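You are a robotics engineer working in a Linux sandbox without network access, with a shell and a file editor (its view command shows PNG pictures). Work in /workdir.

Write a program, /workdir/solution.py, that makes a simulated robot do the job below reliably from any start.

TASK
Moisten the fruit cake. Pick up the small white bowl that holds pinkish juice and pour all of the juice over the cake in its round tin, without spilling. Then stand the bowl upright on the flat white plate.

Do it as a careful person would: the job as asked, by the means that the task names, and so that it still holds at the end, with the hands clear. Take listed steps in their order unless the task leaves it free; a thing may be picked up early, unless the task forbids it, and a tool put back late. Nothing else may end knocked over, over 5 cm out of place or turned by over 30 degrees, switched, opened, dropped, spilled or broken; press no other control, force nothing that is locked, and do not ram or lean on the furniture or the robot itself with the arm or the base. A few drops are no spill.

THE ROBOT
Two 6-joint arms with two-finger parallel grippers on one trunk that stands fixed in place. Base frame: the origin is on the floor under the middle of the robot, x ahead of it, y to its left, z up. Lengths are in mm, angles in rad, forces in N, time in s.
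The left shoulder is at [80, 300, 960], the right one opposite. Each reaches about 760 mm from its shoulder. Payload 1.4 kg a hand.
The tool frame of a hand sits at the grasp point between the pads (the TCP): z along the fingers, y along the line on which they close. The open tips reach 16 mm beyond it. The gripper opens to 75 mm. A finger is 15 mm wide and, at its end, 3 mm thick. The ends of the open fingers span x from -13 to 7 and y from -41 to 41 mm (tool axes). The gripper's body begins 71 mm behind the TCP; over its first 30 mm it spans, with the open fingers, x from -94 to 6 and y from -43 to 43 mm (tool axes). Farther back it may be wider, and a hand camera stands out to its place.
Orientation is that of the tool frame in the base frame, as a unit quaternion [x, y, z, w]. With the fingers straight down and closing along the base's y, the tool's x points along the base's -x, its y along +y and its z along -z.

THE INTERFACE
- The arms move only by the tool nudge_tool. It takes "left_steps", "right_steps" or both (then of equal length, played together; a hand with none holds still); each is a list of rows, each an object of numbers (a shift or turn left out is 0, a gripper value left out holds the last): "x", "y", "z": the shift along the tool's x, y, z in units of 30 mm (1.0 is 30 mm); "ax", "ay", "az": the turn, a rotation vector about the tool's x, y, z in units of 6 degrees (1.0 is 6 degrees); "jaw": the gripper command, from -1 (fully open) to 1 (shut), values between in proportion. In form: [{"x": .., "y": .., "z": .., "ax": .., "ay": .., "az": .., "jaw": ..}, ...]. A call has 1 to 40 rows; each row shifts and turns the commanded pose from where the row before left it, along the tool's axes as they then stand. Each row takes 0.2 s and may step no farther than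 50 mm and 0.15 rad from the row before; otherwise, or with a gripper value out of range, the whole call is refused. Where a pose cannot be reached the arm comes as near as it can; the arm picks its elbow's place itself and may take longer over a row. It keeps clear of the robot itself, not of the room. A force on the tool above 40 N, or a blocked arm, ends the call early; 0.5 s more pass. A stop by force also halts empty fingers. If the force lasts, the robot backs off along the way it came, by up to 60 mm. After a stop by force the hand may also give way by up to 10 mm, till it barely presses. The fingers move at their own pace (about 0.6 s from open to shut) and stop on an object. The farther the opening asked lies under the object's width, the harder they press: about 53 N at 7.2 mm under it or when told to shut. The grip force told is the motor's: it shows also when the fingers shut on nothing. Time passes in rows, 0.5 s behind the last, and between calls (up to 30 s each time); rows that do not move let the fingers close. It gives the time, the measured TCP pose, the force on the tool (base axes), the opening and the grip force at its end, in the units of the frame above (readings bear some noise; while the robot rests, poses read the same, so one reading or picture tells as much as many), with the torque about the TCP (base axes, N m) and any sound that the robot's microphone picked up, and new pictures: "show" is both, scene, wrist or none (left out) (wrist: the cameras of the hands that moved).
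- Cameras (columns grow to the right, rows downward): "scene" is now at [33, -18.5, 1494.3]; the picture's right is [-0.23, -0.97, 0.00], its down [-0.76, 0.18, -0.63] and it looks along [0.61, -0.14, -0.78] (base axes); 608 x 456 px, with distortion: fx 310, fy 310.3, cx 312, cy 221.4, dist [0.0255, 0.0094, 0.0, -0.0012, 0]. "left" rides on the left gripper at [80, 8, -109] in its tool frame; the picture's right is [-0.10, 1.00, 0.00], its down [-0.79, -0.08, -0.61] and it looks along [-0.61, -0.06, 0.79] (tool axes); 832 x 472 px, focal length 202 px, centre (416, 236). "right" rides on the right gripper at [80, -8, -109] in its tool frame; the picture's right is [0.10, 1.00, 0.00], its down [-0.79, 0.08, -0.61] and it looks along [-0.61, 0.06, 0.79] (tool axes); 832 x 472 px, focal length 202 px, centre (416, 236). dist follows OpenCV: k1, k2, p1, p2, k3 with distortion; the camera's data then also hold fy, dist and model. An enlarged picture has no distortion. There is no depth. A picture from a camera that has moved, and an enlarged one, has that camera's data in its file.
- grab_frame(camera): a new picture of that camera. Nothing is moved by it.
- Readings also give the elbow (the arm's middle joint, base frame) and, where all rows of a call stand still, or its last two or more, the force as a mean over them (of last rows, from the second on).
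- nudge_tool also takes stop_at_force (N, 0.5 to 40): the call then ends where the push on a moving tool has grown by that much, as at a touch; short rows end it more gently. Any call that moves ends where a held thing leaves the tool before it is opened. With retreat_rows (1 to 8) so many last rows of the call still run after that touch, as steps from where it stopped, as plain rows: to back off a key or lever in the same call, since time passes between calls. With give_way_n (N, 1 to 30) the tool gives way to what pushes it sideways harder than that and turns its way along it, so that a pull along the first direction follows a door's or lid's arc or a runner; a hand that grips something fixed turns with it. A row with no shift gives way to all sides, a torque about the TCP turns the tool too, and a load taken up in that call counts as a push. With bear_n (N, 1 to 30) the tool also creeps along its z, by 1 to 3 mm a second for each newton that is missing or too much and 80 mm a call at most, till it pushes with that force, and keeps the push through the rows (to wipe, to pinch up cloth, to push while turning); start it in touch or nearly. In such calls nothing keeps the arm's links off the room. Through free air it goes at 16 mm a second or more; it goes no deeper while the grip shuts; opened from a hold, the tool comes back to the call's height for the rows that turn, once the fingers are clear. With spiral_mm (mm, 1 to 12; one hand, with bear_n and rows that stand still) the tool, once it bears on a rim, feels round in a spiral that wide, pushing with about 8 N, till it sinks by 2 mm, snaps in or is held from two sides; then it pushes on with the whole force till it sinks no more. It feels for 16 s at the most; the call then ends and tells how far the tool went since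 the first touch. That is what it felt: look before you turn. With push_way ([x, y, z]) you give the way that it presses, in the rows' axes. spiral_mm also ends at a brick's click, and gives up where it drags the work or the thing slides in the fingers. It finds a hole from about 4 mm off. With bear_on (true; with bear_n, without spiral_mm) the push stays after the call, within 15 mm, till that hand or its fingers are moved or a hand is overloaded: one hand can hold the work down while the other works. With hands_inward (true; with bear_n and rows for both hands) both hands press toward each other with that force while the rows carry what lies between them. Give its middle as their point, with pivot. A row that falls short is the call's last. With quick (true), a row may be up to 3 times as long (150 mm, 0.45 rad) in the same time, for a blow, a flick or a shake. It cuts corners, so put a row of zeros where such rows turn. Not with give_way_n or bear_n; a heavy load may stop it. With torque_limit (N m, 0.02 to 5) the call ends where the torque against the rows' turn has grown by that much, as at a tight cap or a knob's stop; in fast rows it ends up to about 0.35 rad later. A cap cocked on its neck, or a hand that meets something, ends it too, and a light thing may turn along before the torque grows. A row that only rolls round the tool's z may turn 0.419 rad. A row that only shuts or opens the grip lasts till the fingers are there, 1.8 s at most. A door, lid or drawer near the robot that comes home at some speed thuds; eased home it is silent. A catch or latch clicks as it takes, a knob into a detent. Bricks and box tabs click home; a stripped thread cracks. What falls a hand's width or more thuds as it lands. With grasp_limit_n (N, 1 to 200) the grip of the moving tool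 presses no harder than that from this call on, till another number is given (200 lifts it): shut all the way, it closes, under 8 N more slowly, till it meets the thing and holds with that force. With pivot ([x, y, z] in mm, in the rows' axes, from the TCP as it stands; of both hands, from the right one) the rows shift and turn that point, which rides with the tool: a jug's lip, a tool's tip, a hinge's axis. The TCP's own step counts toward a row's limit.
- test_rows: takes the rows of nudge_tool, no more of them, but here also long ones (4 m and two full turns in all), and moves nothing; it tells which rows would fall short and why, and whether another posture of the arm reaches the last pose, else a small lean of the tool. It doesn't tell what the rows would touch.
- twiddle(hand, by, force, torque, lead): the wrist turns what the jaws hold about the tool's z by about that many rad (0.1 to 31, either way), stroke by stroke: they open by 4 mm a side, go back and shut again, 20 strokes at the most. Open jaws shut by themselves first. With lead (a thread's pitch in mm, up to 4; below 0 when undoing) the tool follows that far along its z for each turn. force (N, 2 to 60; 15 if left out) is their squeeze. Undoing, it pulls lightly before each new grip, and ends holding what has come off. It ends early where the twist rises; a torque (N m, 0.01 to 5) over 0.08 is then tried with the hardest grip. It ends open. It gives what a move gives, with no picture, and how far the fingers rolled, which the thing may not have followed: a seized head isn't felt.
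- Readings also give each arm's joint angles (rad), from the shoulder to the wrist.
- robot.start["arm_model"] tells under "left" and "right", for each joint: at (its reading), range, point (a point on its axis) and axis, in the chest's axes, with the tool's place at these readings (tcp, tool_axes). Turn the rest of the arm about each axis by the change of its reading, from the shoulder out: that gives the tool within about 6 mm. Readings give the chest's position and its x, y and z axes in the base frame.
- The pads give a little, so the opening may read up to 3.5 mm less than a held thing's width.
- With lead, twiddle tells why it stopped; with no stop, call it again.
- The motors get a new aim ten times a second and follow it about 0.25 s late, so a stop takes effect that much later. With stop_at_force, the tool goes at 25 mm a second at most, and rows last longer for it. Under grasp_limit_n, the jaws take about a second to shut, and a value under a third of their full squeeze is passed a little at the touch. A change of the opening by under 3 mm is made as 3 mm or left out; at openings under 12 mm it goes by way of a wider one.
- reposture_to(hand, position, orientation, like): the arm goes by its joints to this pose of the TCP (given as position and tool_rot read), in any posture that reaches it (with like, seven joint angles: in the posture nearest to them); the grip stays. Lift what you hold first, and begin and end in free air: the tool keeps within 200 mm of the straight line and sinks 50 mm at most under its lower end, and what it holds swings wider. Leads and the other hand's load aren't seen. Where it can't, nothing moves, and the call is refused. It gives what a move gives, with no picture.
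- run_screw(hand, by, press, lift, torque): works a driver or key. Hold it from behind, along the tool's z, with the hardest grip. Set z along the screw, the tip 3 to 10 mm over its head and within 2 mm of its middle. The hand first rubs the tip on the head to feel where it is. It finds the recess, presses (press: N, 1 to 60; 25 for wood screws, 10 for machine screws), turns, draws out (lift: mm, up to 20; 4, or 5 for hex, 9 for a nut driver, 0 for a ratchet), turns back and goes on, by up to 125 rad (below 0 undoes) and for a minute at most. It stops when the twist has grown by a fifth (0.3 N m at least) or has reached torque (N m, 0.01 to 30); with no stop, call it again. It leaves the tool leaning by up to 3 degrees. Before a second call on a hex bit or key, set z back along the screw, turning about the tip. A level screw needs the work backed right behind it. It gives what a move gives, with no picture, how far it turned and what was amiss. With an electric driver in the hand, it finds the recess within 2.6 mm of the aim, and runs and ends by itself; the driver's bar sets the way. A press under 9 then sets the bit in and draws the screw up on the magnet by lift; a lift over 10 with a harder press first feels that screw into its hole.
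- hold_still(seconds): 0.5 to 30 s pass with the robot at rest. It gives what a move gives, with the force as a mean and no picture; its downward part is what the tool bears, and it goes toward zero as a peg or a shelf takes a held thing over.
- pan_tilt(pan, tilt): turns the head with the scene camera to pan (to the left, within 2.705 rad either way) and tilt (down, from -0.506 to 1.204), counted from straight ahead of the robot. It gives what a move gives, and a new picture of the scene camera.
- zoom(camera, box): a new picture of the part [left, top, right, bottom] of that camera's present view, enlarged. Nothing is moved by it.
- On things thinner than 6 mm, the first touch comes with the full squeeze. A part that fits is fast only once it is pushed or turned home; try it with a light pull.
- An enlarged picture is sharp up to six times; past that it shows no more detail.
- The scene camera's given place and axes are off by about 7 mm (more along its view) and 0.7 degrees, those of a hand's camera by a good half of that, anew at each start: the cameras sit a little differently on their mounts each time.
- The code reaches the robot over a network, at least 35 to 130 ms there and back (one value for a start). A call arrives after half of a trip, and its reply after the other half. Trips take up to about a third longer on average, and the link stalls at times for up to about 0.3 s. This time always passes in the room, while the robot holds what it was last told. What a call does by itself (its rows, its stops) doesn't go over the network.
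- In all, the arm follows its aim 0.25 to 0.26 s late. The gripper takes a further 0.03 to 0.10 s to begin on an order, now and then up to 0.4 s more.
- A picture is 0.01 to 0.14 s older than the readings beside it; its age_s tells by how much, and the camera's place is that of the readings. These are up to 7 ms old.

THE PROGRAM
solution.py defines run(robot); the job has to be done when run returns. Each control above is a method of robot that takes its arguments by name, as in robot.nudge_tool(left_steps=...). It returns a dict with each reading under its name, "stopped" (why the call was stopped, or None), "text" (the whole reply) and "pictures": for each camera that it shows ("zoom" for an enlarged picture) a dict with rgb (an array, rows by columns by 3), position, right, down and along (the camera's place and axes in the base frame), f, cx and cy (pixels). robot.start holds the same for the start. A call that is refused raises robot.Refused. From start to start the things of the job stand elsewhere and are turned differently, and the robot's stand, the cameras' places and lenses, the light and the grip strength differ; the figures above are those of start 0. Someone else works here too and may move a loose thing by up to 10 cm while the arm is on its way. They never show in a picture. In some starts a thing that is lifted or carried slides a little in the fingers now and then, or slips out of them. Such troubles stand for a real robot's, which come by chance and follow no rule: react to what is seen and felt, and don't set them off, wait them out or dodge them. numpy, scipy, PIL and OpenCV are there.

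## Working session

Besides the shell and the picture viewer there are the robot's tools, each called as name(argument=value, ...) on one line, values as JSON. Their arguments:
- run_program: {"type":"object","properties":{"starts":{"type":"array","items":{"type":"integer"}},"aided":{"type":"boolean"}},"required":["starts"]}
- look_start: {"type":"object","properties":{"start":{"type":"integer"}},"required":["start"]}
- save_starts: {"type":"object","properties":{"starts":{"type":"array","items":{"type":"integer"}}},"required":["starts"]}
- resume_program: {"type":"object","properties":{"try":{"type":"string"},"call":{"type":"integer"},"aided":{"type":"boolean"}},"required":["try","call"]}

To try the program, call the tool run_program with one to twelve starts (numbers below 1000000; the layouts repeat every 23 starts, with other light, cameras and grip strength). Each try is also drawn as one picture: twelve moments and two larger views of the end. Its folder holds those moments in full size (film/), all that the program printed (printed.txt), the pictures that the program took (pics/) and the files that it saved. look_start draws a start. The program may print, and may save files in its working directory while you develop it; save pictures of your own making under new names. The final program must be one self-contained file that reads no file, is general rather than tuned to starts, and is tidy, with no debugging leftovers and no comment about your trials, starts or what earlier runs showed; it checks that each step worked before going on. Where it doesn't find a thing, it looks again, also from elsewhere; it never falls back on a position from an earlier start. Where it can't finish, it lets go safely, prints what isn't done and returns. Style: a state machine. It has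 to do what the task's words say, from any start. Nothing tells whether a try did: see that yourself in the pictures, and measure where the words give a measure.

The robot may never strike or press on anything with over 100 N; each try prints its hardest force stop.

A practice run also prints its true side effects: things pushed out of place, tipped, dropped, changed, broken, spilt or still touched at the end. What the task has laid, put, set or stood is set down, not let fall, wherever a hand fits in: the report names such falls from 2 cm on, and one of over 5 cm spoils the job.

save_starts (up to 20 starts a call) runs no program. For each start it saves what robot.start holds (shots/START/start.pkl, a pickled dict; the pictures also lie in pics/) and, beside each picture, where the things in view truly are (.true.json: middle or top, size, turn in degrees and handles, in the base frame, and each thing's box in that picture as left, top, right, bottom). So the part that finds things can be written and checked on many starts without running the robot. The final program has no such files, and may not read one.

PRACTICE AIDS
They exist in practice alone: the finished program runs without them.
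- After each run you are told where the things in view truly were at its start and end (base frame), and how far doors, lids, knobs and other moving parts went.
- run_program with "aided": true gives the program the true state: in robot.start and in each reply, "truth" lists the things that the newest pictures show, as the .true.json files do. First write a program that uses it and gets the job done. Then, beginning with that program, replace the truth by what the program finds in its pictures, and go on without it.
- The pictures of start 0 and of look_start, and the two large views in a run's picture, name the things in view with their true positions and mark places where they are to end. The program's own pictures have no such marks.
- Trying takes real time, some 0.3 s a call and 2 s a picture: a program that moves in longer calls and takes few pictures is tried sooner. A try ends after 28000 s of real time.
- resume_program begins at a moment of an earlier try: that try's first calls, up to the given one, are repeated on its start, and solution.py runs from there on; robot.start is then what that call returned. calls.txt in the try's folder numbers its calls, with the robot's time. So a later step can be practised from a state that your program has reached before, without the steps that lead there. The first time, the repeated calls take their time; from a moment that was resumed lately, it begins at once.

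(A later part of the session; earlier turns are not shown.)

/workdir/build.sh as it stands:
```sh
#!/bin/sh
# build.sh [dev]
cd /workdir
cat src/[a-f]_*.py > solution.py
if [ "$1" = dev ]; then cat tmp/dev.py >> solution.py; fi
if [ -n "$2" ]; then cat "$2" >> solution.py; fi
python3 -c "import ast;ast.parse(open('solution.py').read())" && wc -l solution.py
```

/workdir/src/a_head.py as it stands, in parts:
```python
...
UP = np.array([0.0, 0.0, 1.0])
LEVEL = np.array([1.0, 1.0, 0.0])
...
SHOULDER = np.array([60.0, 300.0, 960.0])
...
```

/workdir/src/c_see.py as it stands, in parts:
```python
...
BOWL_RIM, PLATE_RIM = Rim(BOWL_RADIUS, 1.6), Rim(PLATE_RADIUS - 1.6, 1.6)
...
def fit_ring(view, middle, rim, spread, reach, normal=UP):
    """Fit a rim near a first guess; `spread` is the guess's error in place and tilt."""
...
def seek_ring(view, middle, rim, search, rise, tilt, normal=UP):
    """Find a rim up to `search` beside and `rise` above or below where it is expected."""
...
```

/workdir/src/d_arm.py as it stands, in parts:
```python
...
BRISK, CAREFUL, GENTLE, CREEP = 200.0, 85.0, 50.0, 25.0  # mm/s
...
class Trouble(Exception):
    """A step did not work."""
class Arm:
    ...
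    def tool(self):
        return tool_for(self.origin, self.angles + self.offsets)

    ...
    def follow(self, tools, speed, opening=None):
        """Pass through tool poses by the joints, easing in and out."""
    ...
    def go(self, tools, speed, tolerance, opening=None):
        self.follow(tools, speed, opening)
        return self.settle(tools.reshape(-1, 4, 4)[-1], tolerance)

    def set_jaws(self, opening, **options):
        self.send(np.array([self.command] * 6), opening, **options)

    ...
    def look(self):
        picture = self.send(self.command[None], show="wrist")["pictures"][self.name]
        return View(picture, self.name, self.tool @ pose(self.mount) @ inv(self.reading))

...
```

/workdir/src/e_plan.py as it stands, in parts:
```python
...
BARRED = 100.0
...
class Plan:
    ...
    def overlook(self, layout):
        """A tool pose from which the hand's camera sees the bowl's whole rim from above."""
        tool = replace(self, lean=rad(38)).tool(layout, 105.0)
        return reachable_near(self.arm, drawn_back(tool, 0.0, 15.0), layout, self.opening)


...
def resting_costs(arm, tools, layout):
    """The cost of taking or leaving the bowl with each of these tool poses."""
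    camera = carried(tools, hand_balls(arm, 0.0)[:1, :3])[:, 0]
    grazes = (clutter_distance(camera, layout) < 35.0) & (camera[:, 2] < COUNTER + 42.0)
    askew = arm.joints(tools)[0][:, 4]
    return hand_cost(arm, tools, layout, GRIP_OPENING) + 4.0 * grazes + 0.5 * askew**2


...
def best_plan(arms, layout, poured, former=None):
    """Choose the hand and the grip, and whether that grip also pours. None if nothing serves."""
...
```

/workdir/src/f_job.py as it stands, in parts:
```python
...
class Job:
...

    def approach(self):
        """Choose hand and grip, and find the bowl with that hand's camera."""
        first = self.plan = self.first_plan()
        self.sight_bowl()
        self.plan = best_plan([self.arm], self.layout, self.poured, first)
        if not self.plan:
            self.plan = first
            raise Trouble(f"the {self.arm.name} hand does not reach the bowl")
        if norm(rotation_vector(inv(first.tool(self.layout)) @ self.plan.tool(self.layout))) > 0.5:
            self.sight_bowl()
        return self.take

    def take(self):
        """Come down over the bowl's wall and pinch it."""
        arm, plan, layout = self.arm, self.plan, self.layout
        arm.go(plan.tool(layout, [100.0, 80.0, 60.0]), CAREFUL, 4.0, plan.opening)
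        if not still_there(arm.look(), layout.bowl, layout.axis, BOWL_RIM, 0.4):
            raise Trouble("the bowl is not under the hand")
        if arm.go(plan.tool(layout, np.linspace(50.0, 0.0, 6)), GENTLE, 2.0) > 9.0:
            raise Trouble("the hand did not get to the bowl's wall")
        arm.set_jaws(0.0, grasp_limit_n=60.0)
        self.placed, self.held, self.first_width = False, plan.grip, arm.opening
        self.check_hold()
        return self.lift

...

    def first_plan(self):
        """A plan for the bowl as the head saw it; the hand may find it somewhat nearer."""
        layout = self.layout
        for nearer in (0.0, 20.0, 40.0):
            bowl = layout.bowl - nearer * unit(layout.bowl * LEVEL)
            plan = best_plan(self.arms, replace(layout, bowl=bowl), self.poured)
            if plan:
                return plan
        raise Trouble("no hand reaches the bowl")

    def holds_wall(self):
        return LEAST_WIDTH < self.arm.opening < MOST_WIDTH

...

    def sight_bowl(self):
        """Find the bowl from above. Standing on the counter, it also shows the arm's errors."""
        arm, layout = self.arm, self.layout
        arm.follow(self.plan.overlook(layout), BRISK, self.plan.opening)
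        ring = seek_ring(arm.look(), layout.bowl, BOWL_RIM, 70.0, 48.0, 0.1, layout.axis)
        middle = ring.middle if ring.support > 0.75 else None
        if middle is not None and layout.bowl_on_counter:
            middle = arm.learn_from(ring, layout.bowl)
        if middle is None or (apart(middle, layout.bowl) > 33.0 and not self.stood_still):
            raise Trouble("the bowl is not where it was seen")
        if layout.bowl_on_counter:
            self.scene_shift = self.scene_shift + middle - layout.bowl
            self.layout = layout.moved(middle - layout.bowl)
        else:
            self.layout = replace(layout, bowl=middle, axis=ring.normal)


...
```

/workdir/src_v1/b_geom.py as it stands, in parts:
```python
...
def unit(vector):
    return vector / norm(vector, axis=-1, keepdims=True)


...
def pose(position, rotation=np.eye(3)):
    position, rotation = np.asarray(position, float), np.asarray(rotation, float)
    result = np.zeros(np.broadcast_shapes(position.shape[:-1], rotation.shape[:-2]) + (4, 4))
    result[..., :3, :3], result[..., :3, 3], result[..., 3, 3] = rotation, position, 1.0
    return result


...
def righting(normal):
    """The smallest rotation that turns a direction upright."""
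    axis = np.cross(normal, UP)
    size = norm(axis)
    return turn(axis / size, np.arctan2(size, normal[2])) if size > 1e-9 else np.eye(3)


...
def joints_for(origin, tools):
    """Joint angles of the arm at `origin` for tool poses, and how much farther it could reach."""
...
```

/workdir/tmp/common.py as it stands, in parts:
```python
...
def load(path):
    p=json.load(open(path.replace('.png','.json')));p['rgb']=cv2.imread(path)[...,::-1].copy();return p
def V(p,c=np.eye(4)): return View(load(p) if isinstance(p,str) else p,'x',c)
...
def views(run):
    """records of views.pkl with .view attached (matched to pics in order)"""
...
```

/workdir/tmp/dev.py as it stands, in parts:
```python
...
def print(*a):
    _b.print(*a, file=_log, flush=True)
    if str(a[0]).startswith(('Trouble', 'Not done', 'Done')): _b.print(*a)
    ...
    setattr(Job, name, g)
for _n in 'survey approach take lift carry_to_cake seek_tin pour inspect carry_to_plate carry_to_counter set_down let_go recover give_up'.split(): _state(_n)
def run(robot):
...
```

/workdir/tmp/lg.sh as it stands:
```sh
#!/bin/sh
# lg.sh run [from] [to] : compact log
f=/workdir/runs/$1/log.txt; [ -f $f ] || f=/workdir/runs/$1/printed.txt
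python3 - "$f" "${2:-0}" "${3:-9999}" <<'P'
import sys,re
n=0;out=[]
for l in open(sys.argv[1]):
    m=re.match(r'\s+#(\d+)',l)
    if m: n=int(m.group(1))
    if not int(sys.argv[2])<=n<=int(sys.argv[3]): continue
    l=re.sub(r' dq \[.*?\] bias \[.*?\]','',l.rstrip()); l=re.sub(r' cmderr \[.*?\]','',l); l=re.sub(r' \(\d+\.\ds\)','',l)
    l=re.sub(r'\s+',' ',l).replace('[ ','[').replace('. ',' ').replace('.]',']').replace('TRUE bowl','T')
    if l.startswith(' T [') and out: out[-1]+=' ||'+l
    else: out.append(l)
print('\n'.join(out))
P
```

```bash
cd /workdir && python3 - <<'E'
p='src/f_job.py';s=open(p).read()
a=s.index("    def approach(self):");b=s.index("        arm.set_jaws(0.0, grasp_limit_n")
s=s[:a]+'''    def approach(self):
        """Choose hand and grip, and find the bowl from above with that hand's camera."""
        self.plan = self.choose_plan(self.arms, None, 40.0)
        self.arm.follow(self.plan.overlook(self.layout), BRISK, self.plan.opening)
        self.sight_bowl(70.0, 48.0, 0.1)
        return self.aim

    def aim(self):
        """Hover over the bowl's wall, turned to take it, and find the bowl once more."""
        plan = self.plan = self.choose_plan([self.arm], self.plan, 8.0)
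        self.arm.go(plan.tool(self.layout, [100.0, 80.0]), CAREFUL, 6.0, plan.opening)
        self.sight_bowl(24.0, 18.0, 0.05)
        served = resting_costs(self.arm, plan.tool(self.layout, [0.0]), self.layout) < BARRED
        return self.take if served or self.visits[self.aim] % 2 == 0 else self.aim

    def take(self):
        """Come down over the bowl's wall and pinch it."""
        arm, plan = self.arm, self.plan
        if arm.go(plan.tool(self.layout, np.linspace(70.0, 0.0, 8)), GENTLE, 2.0) > 10.0:
            raise Trouble("the hand did not get to the bowl's wall")
'''+s[b:]
a=s.index("    def first_plan(self):");b=s.index("    def holds_wall(self):")
s=s[:a]+'''    def choose_plan(self, arms, former, doubt):
        """The best plan; if need be, for a bowl that stands up to `doubt` nearer than it seems."""
        for nearer in np.linspace(0.0, doubt, 3):
            bowl = self.layout.bowl - nearer * unit(self.layout.bowl * LEVEL)
            plan = best_plan(arms, replace(self.layout, bowl=bowl), self.poured, former)
            if plan:
                return plan
        raise Trouble("the bowl is out of reach")

'''+s[b:]
a=s.index("    def sight_bowl(self):");b=s.index("        middle = ring.middle if ring.support > 0.75")
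s=s[:a]+'''    def sight_bowl(self, search, rise, tilt):
        """Find the bowl with the hand's camera. On the counter, it also shows the arm's errors."""
        arm, layout = self.arm, self.layout
        ring = seek_ring(arm.look(), layout.bowl, BOWL_RIM, search, rise, tilt, layout.axis)
'''+s[b:]
s=s.replace("ring.support > 0.75 else None","ring.support > 0.72 else None")
open(p,'w').write(s)
p='tmp/dev.py';s=open(p).read()
s=s.replace("'survey approach take","'survey approach aim take")
open(p,'w').write(s)
E
./build.sh dev; cat tmp/t9.py
```

```text
1387 solution.py
exec(open('tmp/common.py').read())
r=FakeRobot(14);a=Arm(r,'left',1.);b=Arm(r,'right',-1.)
T=truth(14);v=V(start(14)['pictures']['scene'])
L=Layout(np.r_[T['small bowl'][:2],947.5],UP,np.r_[T['cake tin'][:2],TIN_TOP],np.r_[T['side plate'][:2],PLATE_TOP],None);L.clutter=find_clutter(v,L.bowl,L.tin,L.plate)
a.offsets=rad([-0.3,0.3,-0.6,-5.3,0.5,0.9]);L=L.moved(np.array([26.5,1,0]))
for finger in (1,-1):
  for lean in rad([50,57,60,64]):
    for skew in rad([0,14,28,40,55]):
        tools=L.bowls(YAWS)@skewed(wall_grip(lean,finger),skew)
        j,sp=a.joints(tools);k=np.argmax(sp)
        print(finger,round(np.degrees(lean)),round(np.degrees(skew)),'spare %.0f'%sp[k],j[k],'counter gap %.0f'%gap(tools[k],hand_balls(a,44),L.solids()[-1:]),'cost %.1f'%resting_costs(a,tools,L).min())
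```

run_program(starts=[14,37,18], aided=true)

```text
start 14: the program ran to its end; ended at 146 s after 59 calls; force stops 0; side effects: none; picture: runs/016_start14/film.png
truly, at the start (base frame, mm): small bowl middle [747.0, 37.0, 925.0], turned -21.0 degrees; cake tin middle [587.0, -247.0, 937.0], turned -102.0 degrees; plate top [508.0, 228.0, 906.0], turned -176.0 degrees; side plate middle [508.0, 228.0, 910.0], turned -176.0 degrees; teaspoon middle [530.0, 449.0, 906.0], turned -90.0 degrees; fruit cake middle [588.0, -247.0, 930.0]; top drawer middle [632.0, 450.0, 779.0], slid to 0.0 (shut 0.0, open 475.0); right middle cupboard door middle [434.0, -299.0, 511.0], turned to 0.0 degrees (shut 0.0, open 108.0); second drawer middle [632.0, 450.0, 635.0], slid to 0.0 (shut 0.0, open 475.0)
truly, at the end (base frame, mm): small bowl middle [747.0, 37.0, 925.0], turned -21.0 degrees; cake tin middle [587.0, -247.0, 937.0], turned -102.0 degrees; plate top [507.0, 231.0, 906.0], turned -179.0 degrees; teaspoon middle [530.0, 449.0, 906.0], turned -90.0 degrees
truly, parts that move: top drawer slides from 0 (shut) to 475 (open) mm: 0 at the start, 0 to 0 on the way, 0 at the end; right middle cupboard door turns from 0 (shut) to 108 (open) degrees: 0 at the start, 0 to 0 on the way, 0 at the end; second drawer slides from 0 (shut) to 475 (open) mm: 0 at the start, 0 to 0 on the way, 0 at the end
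Trouble in aim: the bowl is not where it was seen
Trouble in approach: the bowl is not where it was seen
Trouble in aim: the bowl is not where it was seen
Trouble in approach: the bowl is not where it was seen
Trouble in approach: the bowl is not where it was seen
Not done: the juice has not been poured over the cake.
Not done: the bowl does not stand upright on the plate.

start 37: the program ran to its end; ended at 212 s after 82 calls; force stops 0; side effects: none; picture: runs/016_start37/film.png
truly, at the start (base frame, mm): small bowl middle [747.0, 37.0, 925.0], turned -21.0 degrees; cake tin middle [587.0, -247.0, 937.0], turned -102.0 degrees; plate top [508.0, 228.0, 906.0], turned -176.0 degrees; side plate middle [508.0, 228.0, 910.0], turned -176.0 degrees; teaspoon middle [530.0, 449.0, 906.0], turned -90.0 degrees; fruit cake middle [588.0, -247.0, 930.0]; top drawer middle [632.0, 450.0, 779.0], slid to 0.0 (shut 0.0, open 475.0); right middle cupboard door middle [434.0, -299.0, 511.0], turned to 0.0 degrees (shut 0.0, open 108.0); second drawer middle [632.0, 450.0, 635.0], slid to 0.0 (shut 0.0, open 475.0)
truly, at the end (base frame, mm): small bowl middle [750.0, 35.0, 925.0], turned -23.0 degrees; cake tin middle [587.0, -247.0, 937.0], turned -102.0 degrees; plate top [524.0, 240.0, 906.0], turned -175.0 degrees; teaspoon middle [530.0, 449.0, 906.0], turned -90.0 degrees
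truly, parts that move: top drawer slides from 0 (shut) to 475 (open) mm: 0 at the start, 0 to 0 on the way, 0 at the end; right middle cupboard door turns from 0 (shut) to 108 (open) degrees: 0 at the start, 0 to 0 on the way, 0 at the end; second drawer slides from 0 (shut) to 475 (open) mm: 0 at the start, 0 to 0 on the way, 0 at the end; left middle cupboard door turns from 0 (shut) to 108 (open) degrees: 0 at the start, 0 to 0 on the way, 0 at the end
Trouble in take: stopped in row 4 (left hand): the arm was blocked (hand on something outside); the commanded pose is now the measured one
Trouble in aim: the bowl is out of reach
Trouble in approach: the bowl is not where it was seen
Trouble in aim: the bowl is not where it was seen
Trouble in approach: the bowl is not where it was seen
Trouble in aim: the bowl is not where it was seen
Trouble in approach: the bowl is not where it was seen
Not done: the juice has not been poured over the cake.
Not done: the bowl does not stand upright on the plate.

start 18: the program ran to its end; ended at 121 s after 51 calls; force stops 0; side effects: none; picture: runs/016_start18/film.png
truly, at the start (base frame, mm): small bowl middle [493.0, 9.0, 925.0], turned -95.0 degrees; cake tin middle [396.0, -273.0, 937.0], turned 87.0 degrees; plate top [396.0, 228.0, 906.0], turned 98.0 degrees; side plate middle [396.0, 228.0, 910.0], turned 98.0 degrees; teaspoon middle [430.0, 450.0, 906.0], turned -90.0 degrees; fruit cake middle [393.0, -274.0, 930.0]; top drawer middle [532.0, 450.0, 779.0], slid to 0.0 (shut 0.0, open 475.0); pastry brush middle [662.0, 155.0, 906.0], turned 4.0 degrees
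truly, at the end (base frame, mm): small bowl middle [415.0, 249.0, 931.0], turned -83.0 degrees; cake tin middle [396.0, -273.0, 937.0], turned 87.0 degrees; plate top [396.0, 228.0, 906.0], turned 98.0 degrees; teaspoon middle [430.0, 450.0, 906.0], turned -90.0 degrees; fruit cake middle [393.0, -274.0, 930.0]; side plate middle [396.0, 228.0, 910.0], turned 98.0 degrees; top drawer middle [532.0, 450.0, 779.0], slid to 0.0 (shut 0.0, open 475.0)
truly, parts that move: top drawer slides from 0 (shut) to 475 (open) mm: 0 at the start, 0 to 0 on the way, 0 at the end; second drawer slides from 0 (shut) to 475 (open) mm: 0 at the start, 0 to 0 on the way, 0 at the end
Done: the juice is on the cake and the bowl stands on the plate.
```

```bash
cd /workdir && tmp/lg.sh 016_start14 8 40 | cut -c1-200; echo; tmp/lg.sh 016_start37 8 45 | cut -c1-200
```

```text
 #8 zoom {'camera': 'scene', 'box': [252, 129, 344, 198]} t=None
 seek_ring: R52 [756.8 39.8 937.4] off [13.2 -0.2 -10.8] tilt [0.5 -0.6] sup 1.00
 juice_share: 0.254 wall 1.00
== approach
 best_plan: left finger 1 lean 57 skew 14 yaw 205 pours False cost 9.85
 #9 l 20r t=25.0 at [582.8 69.7 1044 ] spare 17 w 50.0 F 11
 #10 l 1r t=25.7 at [582.7 69.6 1044.1] spare 17 w 50.0 F 8
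 seek_ring: R52 [738.7 55.5 903.1] off [-5 16.5 -44.4] tilt [7 -2.4] sup 1.00
 offsets [-0.3 -4.3 7.2 -8.4 0.2 1 ] middle [761.5 41.8 947.5]
== aim
 best_plan: left finger 1 lean 60 skew 28 yaw 190 pours False cost 13.95
 #11 l 11r t=29.8 at [684.4 57 1027.7] spare 10 w 56.0 F 5
 #12 l 4r t=31.1 at [688.7 55.5 1010.9] spare 8 w 56.0 F 1
 #13 l 1r t=31.9 at [688.7 55.5 1010.8] spare 8 w 56.0 F 1
 seek_ring: R52 [770.8 38.4 954.8] off [9.3 -3.4 7.3] tilt [1.4 -0.2] sup 1.00
 offsets [0 -3.9 8.3 -10.2 -1.2 2.2] middle [773.7 36.2 947.5]
== aim
 best_plan: None
 best_plan: left finger 1 lean 60 skew 40 yaw 180 pours False cost 17.79
 #14 l 8r t=34.7 at [699.9 57.1 996.7] spare 2 w 61.0 F 10
 #15 l 4r t=36.1 at [699.7 58.3 1023.9] spare 4 w 61.0 F 2
 #16 l 4r t=37.5 at [699.2 58.2 999.5] spare 1 w 61.0 F 10
 #17 l 4r t=38.8 at [697.9 58.5 1033.5] spare 4 w 61.0 F 12
 #18 l 4r t=40.3 at [698.2 58 1005.5] spare 2 w 61.0 F 7
 #19 l 1r t=41.1 at [699.5 57.5 992.6] spare 1 w 61.0 F 9
 seek_ring: R52 [786.1 28.7 943.5] off [12.5 -7.5 -4 ] tilt [2.1 -1 ] sup 1.00
 offsets [0 -3.9 8.3 -10.2 -1.2 2.2] middle None REJECTED
Trouble in aim: the bowl is not where it was seen
== recover
== let_go
 #20 l 6r t=43.3 at [698.2 58 989.4] spare 2 w 61.0 F 9
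 #21 l 16r t=47.1 at [651.3 76.5 936 ] spare 1 w 61.0 F 5
== survey
 #22 l 14r t=50.4 at [572.8 103.6 988 ] spare 1 w 61.0 F 3
 #24 reposture_to (array([268 , 562.1, 1161.3]), array([268.1, 562.4, 1154.3]), None) t=56.3
 #24 l 20r t=56.3 at [270.1 562.5 1147.8] spare 191 w 75.0 F 5
 #25 pan_tilt {'pan': 0.0, 'tilt': 0.85} t=57.4
 seek_ring: R118 [627 -248.3 958.6] off [-5 -0.3 -16.4] tilt [0.1 -0.7] sup 1.00
 find_plate: [540.2 229 920 ]
 #26 zoom {'camera': 'scene', 'box': [252, 129, 344, 198]} t=None
 seek_ring: R52 [786.5 36.9 937.5] off [12.8 -0.4 -10.5] tilt [0.5 -0.6] sup 1.00
 juice_share: 0.253 wall 1.00
== approach
 best_plan: None
 best_plan: left finger 1 lean 60 skew 14 yaw 200 pours False cost 12.69
 #27 l 20r t=65.3 at [609.2 89.4 1005.5] spare 1 w 50.0 F 10
 #28 l 1r t=66.1 at [609.2 89.3 1014.8] spare 1 w 50.0 F 8
 seek_ring: R52 [855.3 -10.2 959 ] off [81.6 -46.4 11.5] tilt [0.9 0.6] sup 0.76
 offsets [0 -3.9 8.3 -10.2 -1.2 2.2] middle None REJECTED
Trouble in approach: the bowl is not where it was seen
== recover
== survey
 #29 l 9r t=69.5 at [565.5 108.2 983.4] spare 3 w 50.0 F 9
 #31 reposture_to (array([268 , 562.1, 1161.3]), array([267.9, 562.7, 1149.4]), None) t=75.5
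 #31 l 20r t=75.5 at [269.8 562.8 1142.7] spare 194 w 75.0 F 6
 #32 pan_tilt {'pan': 0.0, 'tilt': 0.85} t=76.5
 seek_ring: R118 [626.9 -248.3 958.7] off [-5.1 -0.3 -16.3] tilt [0.1 -0.7] sup 1.00
 find_plate: [540.2 229 920 ]
 #33 zoom {'camera': 'scene', 'box': [252, 129, 344, 198]} t=None
 seek_ring: R52 [786.8 36.9 937.3] off [13.2 -0.3 -10.8] tilt [0.5 -0.6] sup 1.00
 juice_share: 0.254 wall 1.00
== approach
 best_plan: None
 best_plan: left finger 1 lean 60 skew 14 yaw 200 pours False cost 12.69
 #35 reposture_to (array([593.3, 96.9, 1014.9]), array([595.4, 98.3, 1023.1]), None) t=85.9
 #35 l 20r t=85.9 at [613.7 88.9 1033.4] spare 0 w 50.0 F 5
 #36 l 1r t=86.7 at [615.2 87.8 1044.5] spare 0 w 50.0 F 2
 seek_ring: R52 [764.7 34.2 921.5] off [-9 -2 -26] tilt [3.1 -0.9] sup 1.00
 offsets [-0.1 -5.8 9 -11.5 0.1 1.4] middle [772.2 38.6 947.5]
== aim
 best_plan: None
 best_plan: left finger 1 lean 60 skew 40 yaw 175 pours False cost 17.17
 #37 l 12r t=90.7 at [699.3 65.7 1018.4] spare 1 w 61.0 F 5
 #38 l 1r t=91.6 at [698.6 66 1015.1] spare 2 w 61.0 F 7
 seek_ring: R52 [749.3 44 929.9] off [-22.9 5.4 -17.6] tilt [0.1 -3.2] sup 0.56
Trouble in aim: the bowl is not where it was seen
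== recover
== survey
 #39 l 7r t=94.2 at [679 72.6 1050.3] spare 2 w 61.0 F 3

 #8 zoom {'camera': 'scene', 'box': [269, 150, 338, 202]} t=None
 seek_ring: R52 [750.4 32.1 951 ] off [1.1 -1.2 -2.2] tilt [0.4 0.4] sup 1.00
 juice_share: 0.257 wall 1.00
== approach
 best_plan: left finger 1 lean 60 skew 14 yaw 205 pours False cost 12.75
 #9 l 20r t=25.8 at [594.1 73.9 1049.4] spare 10 w 50.0 F 4
 #10 l 1r t=26.6 at [594 73.9 1049.2] spare 10 w 50.0 F 4
 seek_ring: R52 [737.8 55.1 905 ] off [-17.1 22.7 -42.5] tilt [6.9 -2 ] sup 1.00
 offsets [-0.3 -4 6.8 -8 0.1 1.3] middle [761.3 40.7 947.5]
== aim
 best_plan: left finger 1 lean 60 skew 28 yaw 190 pours False cost 13.96
 #11 l 11r t=30.9 at [684.5 54.6 1020.6] spare 9 w 56.0 F 12
 #12 l 2r t=31.9 at [687.5 54.4 1017.3] spare 9 w 56.0 F 1
 #13 l 1r t=32.7 at [687.3 54.5 1017.1] spare 9 w 56.0 F 3
 seek_ring: R52 [768.5 39.5 952.5] off [7.2 -1.1 5 ] tilt [1.3 -0.3] sup 1.00
 offsets [-0 -3.8 7.9 -9.6 -1 2.2] middle [771.1 38.3 947.5]
== aim
 best_plan: left finger 1 lean 60 skew 40 yaw 180 pours False cost 16.78
 #14 l 7r t=35.5 at [697.3 58.5 1013.6] spare 4 w 61.0 F 7
 #15 l 1r t=36.3 at [697 58 1014.2] spare 4 w 61.0 F 4
 seek_ring: R52 [777.6 34.8 951.7] off [6.5 -3.4 4.2] tilt [0.7 -0.4] sup 1.00
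 offsets [0 -3.6 8.1 -9.8 -1 2.2] middle [778.3 35.2 947.5]
== take
 #16 l 25r t=42.4 at [722.2 45.4 927.4] spare -0 w 60.8 F 17
 TRUE MOVED side plate [508 228 910] -> [510 225 920]
 #17 l 8r t=44.6 at [722.9 45.3 924.9] spare 0 w 60.9 F 27
 TRUE MOVED side plate [510 225 920] -> [511 224 922]
 #19 reposture_to (array([709.4, 42 , 894.3]), array([718.2, 50 , 925.9]), None) t=47.3 || T [748 36 925] tilt 0
 TRUE MOVED side plate [511 224 922] -> [517 221 910]
 #19 l 4r t=47.3 at [729.9 44.3 941.2] spare 0 w 61.0 F 5
Trouble in take: stopped in row 4 (left hand): the arm was blocked (hand on something outside); the commanded pose is now the measured one
== recover
== let_go
 #20 l 6r t=49.1 at [730.2 44.2 941.2] spare 0 w 61.0 F 5
 #21 l 15r t=52.8 at [709.9 49.9 928.8] spare 0 w 60.6 F 5 || T [750 35 925] tilt 0
== survey
 #22 l 16r t=56.6 at [649.3 74.1 1048.3] spare 6 w 61.0 F 11
 #23 l 21r t=61.4 at [268.8 563.5 1141.6] spare 191 w 75.0 F 4
 #24 pan_tilt {'pan': 0.0, 'tilt': 0.85} t=62.6
 seek_ring: R118 [622.3 -252.8 970.8] off [-21.7 7.2 -4.2] tilt [-0.1 0.3] sup 1.00
 find_plate: [543.5 219.9 920 ]
 #25 zoom {'camera': 'scene', 'box': [269, 150, 338, 202]} t=None
 seek_ring: R52 [776.5 33.5 950.9] off [0.9 -1.4 -2.1] tilt [0.3 0.3] sup 1.00
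 juice_share: 0.256 wall 1.00
== approach
 best_plan: None
 best_plan: left finger 1 lean 60 skew 28 yaw 185 pours False cost 16.52
 #27 reposture_to (array([595.6, 107.4, 1006.5]), array([598.1, 107.9, 1020.9]), None) t=72.0
 #27 l 20r t=72.0 at [616.9 99 1029.6] spare 0 w 56.0 F 4
 #28 l 1r t=72.9 at [617 99.7 1026.1] spare 0 w 56.0 F 2
 seek_ring: R52 [767.1 34.6 929.1] off [-13.9 1 -18.4] tilt [2 -0.8] sup 1.00
 offsets [-0 -5 8.1 -10.2 -0.1 1.2] middle [770.6 38.9 947.5]
== aim
 best_plan: left finger 1 lean 60 skew 40 yaw 180 pours False cost 17.22
 #29 l 15r t=77.5 at [693.8 61.4 1015.8] spare 5 w 61.0 F 4
 #30 l 1r t=78.4 at [693.7 61.3 1015.6] spare 5 w 61.0 F 7
 seek_ring: R52 [784.3 34.8 967.8] off [13.7 -4.1 20.3] tilt [-0.3 0.5] sup 1.00
 offsets [0.1 -3.6 8.2 -10 -1.1 2.4] middle [783 32.4 947.5]
== aim
 best_plan: None
 best_plan: None
 best_plan: None
Trouble in aim: the bowl is out of reach
== recover
== survey
 #31 l 8r t=81.2 at [666.5 70.4 1055 ] spare 6 w 61.0 F 10
 #32 l 21r t=86.1 at [269.6 562.7 1143.6] spare 190 w 75.0 F 6
 #33 pan_tilt {'pan': 0.0, 'tilt': 0.85} t=87.2
 seek_ring: R118 [624.2 -254 971 ] off [-19.8 6 -4 ] tilt [-0.1 0.3] sup 1.00
 find_plate: [545.5 218.7 920 ]
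 #34 zoom {'camera': 'scene', 'box': [269, 150, 338, 202]} t=None
 seek_ring: R52 [778.6 32.2 950.8] off [2.3 -1.4 -3.2] tilt [0.3 0.3] sup 1.00
 juice_share: 0.256 wall 1.00
== approach
 best_plan: None
 best_plan: left finger 1 lean 60 skew 40 yaw 170 pours False cost 18.70
 #35 l 20r t=94.9 at [617.5 116.2 1008.5] spare 1 w 61.0 F 8
 #37 reposture_to (array([600.3, 119.6, 1011.8]), array([601.5, 121.2, 1011.8]), None) t=97.1
 #37 l 1r t=97.1 at [620.6 113.3 1019.4] spare 0 w 61.0 F 5
 seek_ring: R52 [767.6 97.2 977.3] off [-15.4 64.8 29.8] tilt [12.7 -1.8] sup 0.87
 offsets [0.1 -3.6 8.2 -10 -1.1 2.4] middle None REJECTED
Trouble in approach: the bowl is not where it was seen
== recover
== survey
 #38 l 9r t=100.7 at [578.1 128.5 985.5] spare 0 w 61.0 F 4
 #40 reposture_to (array([268 , 562.1, 1161.3]), array([268.4, 562.3, 1150.3]), None) t=106.7
 #40 l 20r t=106.7 at [270.4 563.3 1142.7] spare 193 w 75.0 F 6
 #41 pan_tilt {'pan': 0.0, 'tilt': 0.85} t=107.8
 seek_ring: R118 [624 -253.9 971.2] off [-20 6.1 -3.8] tilt [-0.1 0.3] sup 1.00
 find_plate: [545.4 218.7 920 ]
 #42 zoom {'camera': 'scene', 'box': [269, 149, 338, 202]} t=None
 seek_ring: R52 [778.2 32.1 951.1] off [1.8 -1.5 -2.8] tilt [0.4 0.4] sup 1.00
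 juice_share: 0.255 wall 1.00
== approach
 best_plan: None
 best_plan: left finger 1 lean 60 skew 40 yaw 170 pours False cost 18.70
 #44 reposture_to (array([600.2, 119.5, 1011.4]), array([604.5, 119.6, 1029.2]), None) t=117.3
 #44 l 20r t=117.3 at [624.3 111.5 1038.5] spare -0 w 61.0 F 3
 #45 l 1r t=118.2 at [624.3 111.4 1040.4] spare -0 w 61.0 F 2
 seek_ring: R52 [757.2 38.5 906.2] off [-25.8 6.2 -41.3] tilt [4.8 -2.1] sup 1.00
 offsets [-0 -6.9 10.2 -13.4 -0.4 1.3] middle [771.5 36.9 947.5]
== aim
 best_plan: None
 best_plan: left finger 1 lean 60 skew 40 yaw 175 pours False cost 17.04
```

View /workdir/runs/016_start37/film.png

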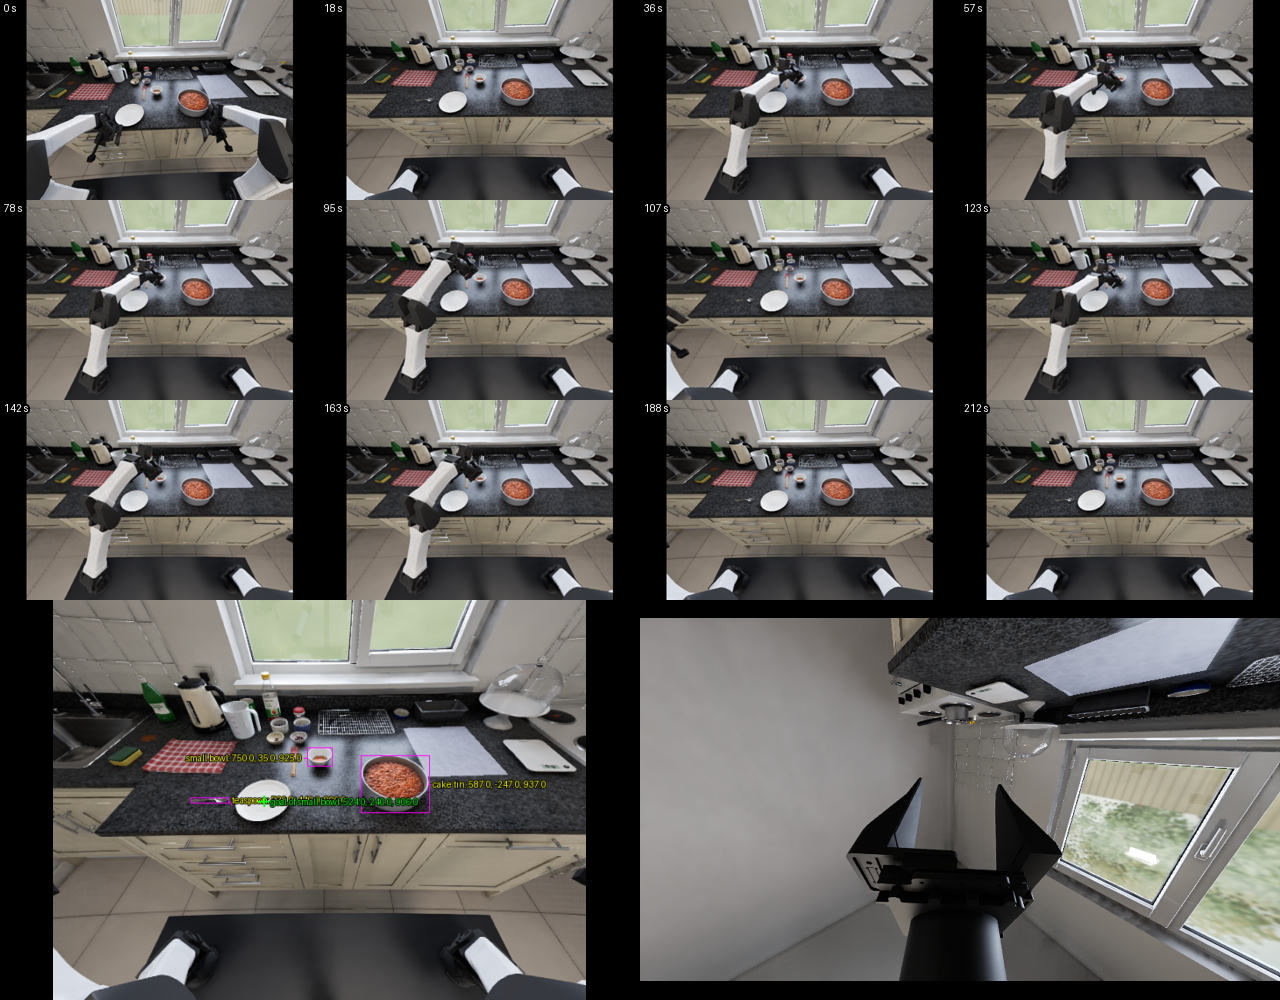

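```bash
cd /workdir && cat > tmp/cal11.py <<'E'
exec(open('/workdir/tmp/common.py').read())
OBS=[]
for d in sorted(glob.glob('/workdir/runs/01[4-9]_*')):
    run=os.path.basename(d)
    vs,pics=views(run);raw={r['n']:r for r in pickle.load(open(d+'/raw.pkl','rb'))}
    ms=[v for v in vs if v['kind']=='mount'];mount={}
    for v in ms:
        if v['found'] is not None: mount[v['camera']]=v['found']
    for v in vs:
        if v['kind'] in('ring','still') and v['camera'] in('left','right') and v['radius']<110:
            c=v['camera'];r=raw[v['n']];R=pose(r[c+'_position'],Rotation.from_quat(r[c+'_tool_rot']).as_matrix())
            w=V(v['pic'],v['correction']);w.clear=np.unpackbits(v['clear'])[:w.clear.size].reshape(w.clear.shape).astype(np.float32)
            rim=BOWL_RIM if v['radius']<60 else PLATE_RIM
            g=seek_ring(w,v['guess'],rim,24.,18.,.05) if v['kind']=='still' else fit_ring(w,v['middle'],rim,(15.,.1),3.,v['normal'])
            if g.support<.95: continue
            T=v['correction']@R@inv(pose(mount.get(c,np.zeros(3))))
            tr=[t for t in r['truth'] if t['name']==('small bowl' if v['radius']<60 else 'side plate')]
            if not tr: continue
            true=np.r_[tr[0]['centre'][:2],947.5 if v['radius']<60 else 918.4]
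            OBS.append(dict(run=run,n=v['n'],side=1 if c=='left' else -1,R=R,seen=inv(T)@pose(g.middle,righting(g.normal).T),true=true,r=v['radius'],held=r[c+'_gripper_width']<16))
pickle.dump(OBS,open('/workdir/tmp/obs3.pkl','wb'))
for o in OBS:
    O=SHOULDER*[1,o['side'],1];q=joints_for(O,o['R'])[0];m=o['R']@o['seen'];r=unit((o['true']-O)*LEVEL);t=np.cross(UP,r);d=m[:3,3]-o['true']
    print(o['run'],o['n'],o['side'],int(o['r']),np.degrees(q),'err rtz',np.array([d@r,d@t,d[2]]),'tilt',np.degrees([m[:3,2]@r,m[:3,2]@t]))
E
python3 tmp/cal11.py
```

```text
014_start12 10 -1 52 [ 40.6  37.6  49.2  49.6  -9.1 -25.9] err rtz [ -1.8  -6.3 -17.4] tilt [ 3.9 -0.8]
014_start12 13 -1 52 [ 34.2  54.5  40.7  28.    6.3 -30.1] err rtz [  6.9 -11.  -11.3] tilt [ 4.2 -1. ]
014_start12 38 -1 97 [ 54.6   9.5  98.5  15.5   0.5 -28.9] err rtz [ -3.4 -10.7 -12. ] tilt [ 3.5 -1.2]
014_start12 44 -1 97 [ 54.   26.3  88.9   8.    0.9 -28.9] err rtz [  1.2 -13.9  -7.9] tilt [ 3.4 -1. ]
014_start19 10 -1 52 [ 38.4  37.8  49.1  48.7  -4.  -31.2] err rtz [12.9 14.8 40.4] tilt [-6.7 -0.1]
014_start19 13 -1 52 [ 38.5  39.   64.   12.3  -0.1 -29.6] err rtz [ 5.4 18.3 38.6] tilt [-5.9 -1.3]
014_start19 37 -1 97 [ 63.6   7.7  98.2  10.1  -0.6 -30.2] err rtz [20.8 22.2 49.7] tilt [-7.2 -1.3]
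014_start19 42 -1 97 [ 63.7  25.2  86.5   3.9  -0.3 -29.6] err rtz [15.2 23.6 39.6] tilt [-7.3 -1.4]
014_start20 10 1 52 [-25.4  39.3  46.6  49.9  -4.7  40.5] err rtz [-7.5  2.9 -5.6] tilt [2.6 1.9]
014_start20 15 1 52 [-21.9  57.1  34.5  32.3 -20.6  37.8] err rtz [-2.6  0.2 -3.8] tilt [3.5 2.4]
014_start4 10 -1 52 [ 40.   11.   88.1  37.3  -8.6 -26.4] err rtz [ 8.4 15.  29.4] tilt [-5.7 -1. ]
014_start4 13 -1 52 [ 39.2   9.  104.9   6.4  -2.2 -28.1] err rtz [ 2.6 14.8 29. ] tilt [-5.3 -2.5]
014_start4 35 -1 97 [ 59.7   8.1  94.5  17.8   1.4 -30.9] err rtz [15.5 22.  41.8] tilt [-6.5 -2.3]
014_start4 40 -1 97 [ 60.3  25.7  83.9  10.9   0.6 -30.7] err rtz [ 9.7 24.7 32.7] tilt [-6.6 -2.5]
015_start14 10 1 52 [-26.8  40.4  43.1  50.6   2.3  32.9] err rtz [ -7.5  13.7 -30.7] tilt [5.9 0.5]
015_start14 22 1 52 [-22.9  45.5  35.4  59.5  -0.9  35.2] err rtz [ -4.9  12.  -28.9] tilt [5.8 0.9]
015_start14 26 1 52 [-19.1  61.3  30.2  31.7 -17.6  35.3] err rtz [ 17.4   9.4 -20.4] tilt [7.1 1.4]
015_start14 35 1 52 [-22.6  47.6  31.5  62.2  -1.6  35.5] err rtz [ -4.1  12.1 -27.7] tilt [5.8 0.8]
015_start14 48 1 52 [-21.6  50.4  26.8  64.6  -4.2  38.5] err rtz [-22.6  11.3 -59.3] tilt [9.8 0.9]
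015_start15 10 1 52 [-30.   39.3  45.   50.6   8.6  26.3] err rtz [ 5.7 -2.8 17.9] tilt [-2.4 -1.5]
015_start15 13 1 52 [-27.5  43.6  53.2  30.6   0.2  33.9] err rtz [ 4.  -2.1 16.2] tilt [-2.  -1.5]
015_start15 40 -1 52 [ 43.7  32.1  56.3  47.1 -11.1 -23.6] err rtz [ -5.  -13.5 -14.6] tilt [5.5 2.5]
015_start15 43 -1 52 [ 37.7  36.2  68.8  26.5   2.6 -33.9] err rtz [  3.8 -11.6 -15.2] tilt [5.3 1.7]
015_start15 82 1 52 [-15.   21.6  73.   39.4  -7.3 -25.2] err rtz [5.1 2.1 8.5] tilt [-1.7 -3.1]
015_start15 85 1 52 [-19.   21.8  86.8  18.6  -1.2 -26.6] err rtz [ 5.5 -1.3  9.2] tilt [-1.7 -2.9]
015_start15 98 1 97 [  8.7 -22.9  96.   54.1  -3.6 -25.5] err rtz [ 3.9 17.7 13.9] tilt [-1.1 -3.2]
015_start2 10 1 52 [-32.   38.   46.5  52.3  16.5  17.5] err rtz [ 0.3  0.3 -1.7] tilt [ 1.2 -0.2]
015_start2 13 1 52 [-28.2  38.6  64.2  23.9   1.1  29.3] err rtz [ 2.   2.3 -0.8] tilt [1.8 0. ]
015_start2 41 1 97 [-18.1 -12.6 126.8  12.8  -2.7  32.9] err rtz [ 1.2 -0.7 -2.6] tilt [2.  0.3]
015_start37 10 1 52 [-25.9  44.   36.1  53.7   1.6  33.9] err rtz [ -9.2  13.1 -28.5] tilt [5.8 0.6]
015_start37 13 1 52 [-19.3  60.   33.6  30.1 -17.   35.1] err rtz [ 11.1  10.5 -22.5] tilt [7.  1.4]
015_start37 22 1 52 [-22.8  45.1  35.8  59.4  -1.1  35.4] err rtz [ -7.9  12.6 -28.8] tilt [5.5 0.8]
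015_start37 25 1 52 [-19.1  58.1  36.8  28.1 -17.4  35.4] err rtz [  9.2   9.6 -23.1] tilt [7.2 1.5]
015_start37 33 1 52 [-22.7  45.2  35.5  59.7  -1.3  35.5] err rtz [ -7.9  12.4 -28.9] tilt [5.5 0.8]
015_start37 36 1 52 [-19.   59.5  35.   29.5 -17.9  35.6] err rtz [ 11.9  10.1 -22.9] tilt [6.9 1.5]
015_start37 45 1 52 [-22.7  45.4  36.   59.1  -1.5  35.7] err rtz [ -7.4  12.8 -28.5] tilt [5.4 0.8]
016_start14 10 1 52 [-26.8  40.3  43.6  50.4   2.3  33. ] err rtz [ -7.9  13.7 -30.5] tilt [5.9 0.4]
016_start14 13 1 52 [-18.9  57.5  34.3  32.6 -17.5  35.7] err rtz [  8.8  11.6 -22.8] tilt [7.2 1.4]
016_start14 19 1 52 [-19.1  65.   20.4  41.5 -14.4  33.2] err rtz [ 19.4   9.3 -29.6] tilt [8.4 1.3]
016_start14 36 1 52 [-22.5  55.6  15.8  70.2  -2.9  37.7] err rtz [-16.8  11.4 -52.8] tilt [9.  0.9]
016_start18 10 -1 52 [25.1  8.4 89.6 36.6  8.3 26.8] err rtz [ 4.7  9.3 18.8] tilt [-2.5 -1. ]
016_start18 13 -1 52 [ 30.1   6.9 101.2  18.9  -2.5  35.7] err rtz [ 3.6  9.3 18.2] tilt [-2.6 -0.9]
016_start18 31 -1 97 [49.5 19.5 76.9 30.6  4.6 33.8] err rtz [10.1 14.5 24.1] tilt [-3.4 -1.6]
016_start18 35 -1 97 [51.5 38.4 61.1 26.9  2.  35.3] err rtz [ 7.6 12.8 20.8] tilt [-3.5 -1.5]
016_start37 10 1 52 [-25.8  43.8  36.5  53.5   1.5  33.7] err rtz [ -9.   13.1 -28.8] tilt [5.7 0.7]
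016_start37 13 1 52 [-18.9  56.2  35.6  31.4 -17.6  34.9] err rtz [  6.4  12.3 -23. ] tilt [6.8 1.6]
016_start37 15 1 52 [-18.9  59.8  28.1  35.8 -15.5  33.9] err rtz [ 11.8  11.4 -20.7] tilt [6.7 1.5]
016_start37 28 1 52 [-21.   56.5  16.6  71.1  -4.7  39.5] err rtz [-14.6  12.7 -42.1] tilt [7.7 0.8]
016_start37 30 1 52 [-18.9  59.8  29.4  36.8 -15.7  34.7] err rtz [ 14.2  11.9 -20.8] tilt [6.9 1.6]
016_start37 45 1 52 [-18.9  56.7  13.8  72.1  -8.3  43. ] err rtz [-29.5  10.3 -64.9] tilt [10.9  1.1]
016_start37 63 1 52 [-22.6  56.6  17.3  71.9  -3.4  38.5] err rtz [-39.5  14.6 -91.6] tilt [13.9  0.6]
```

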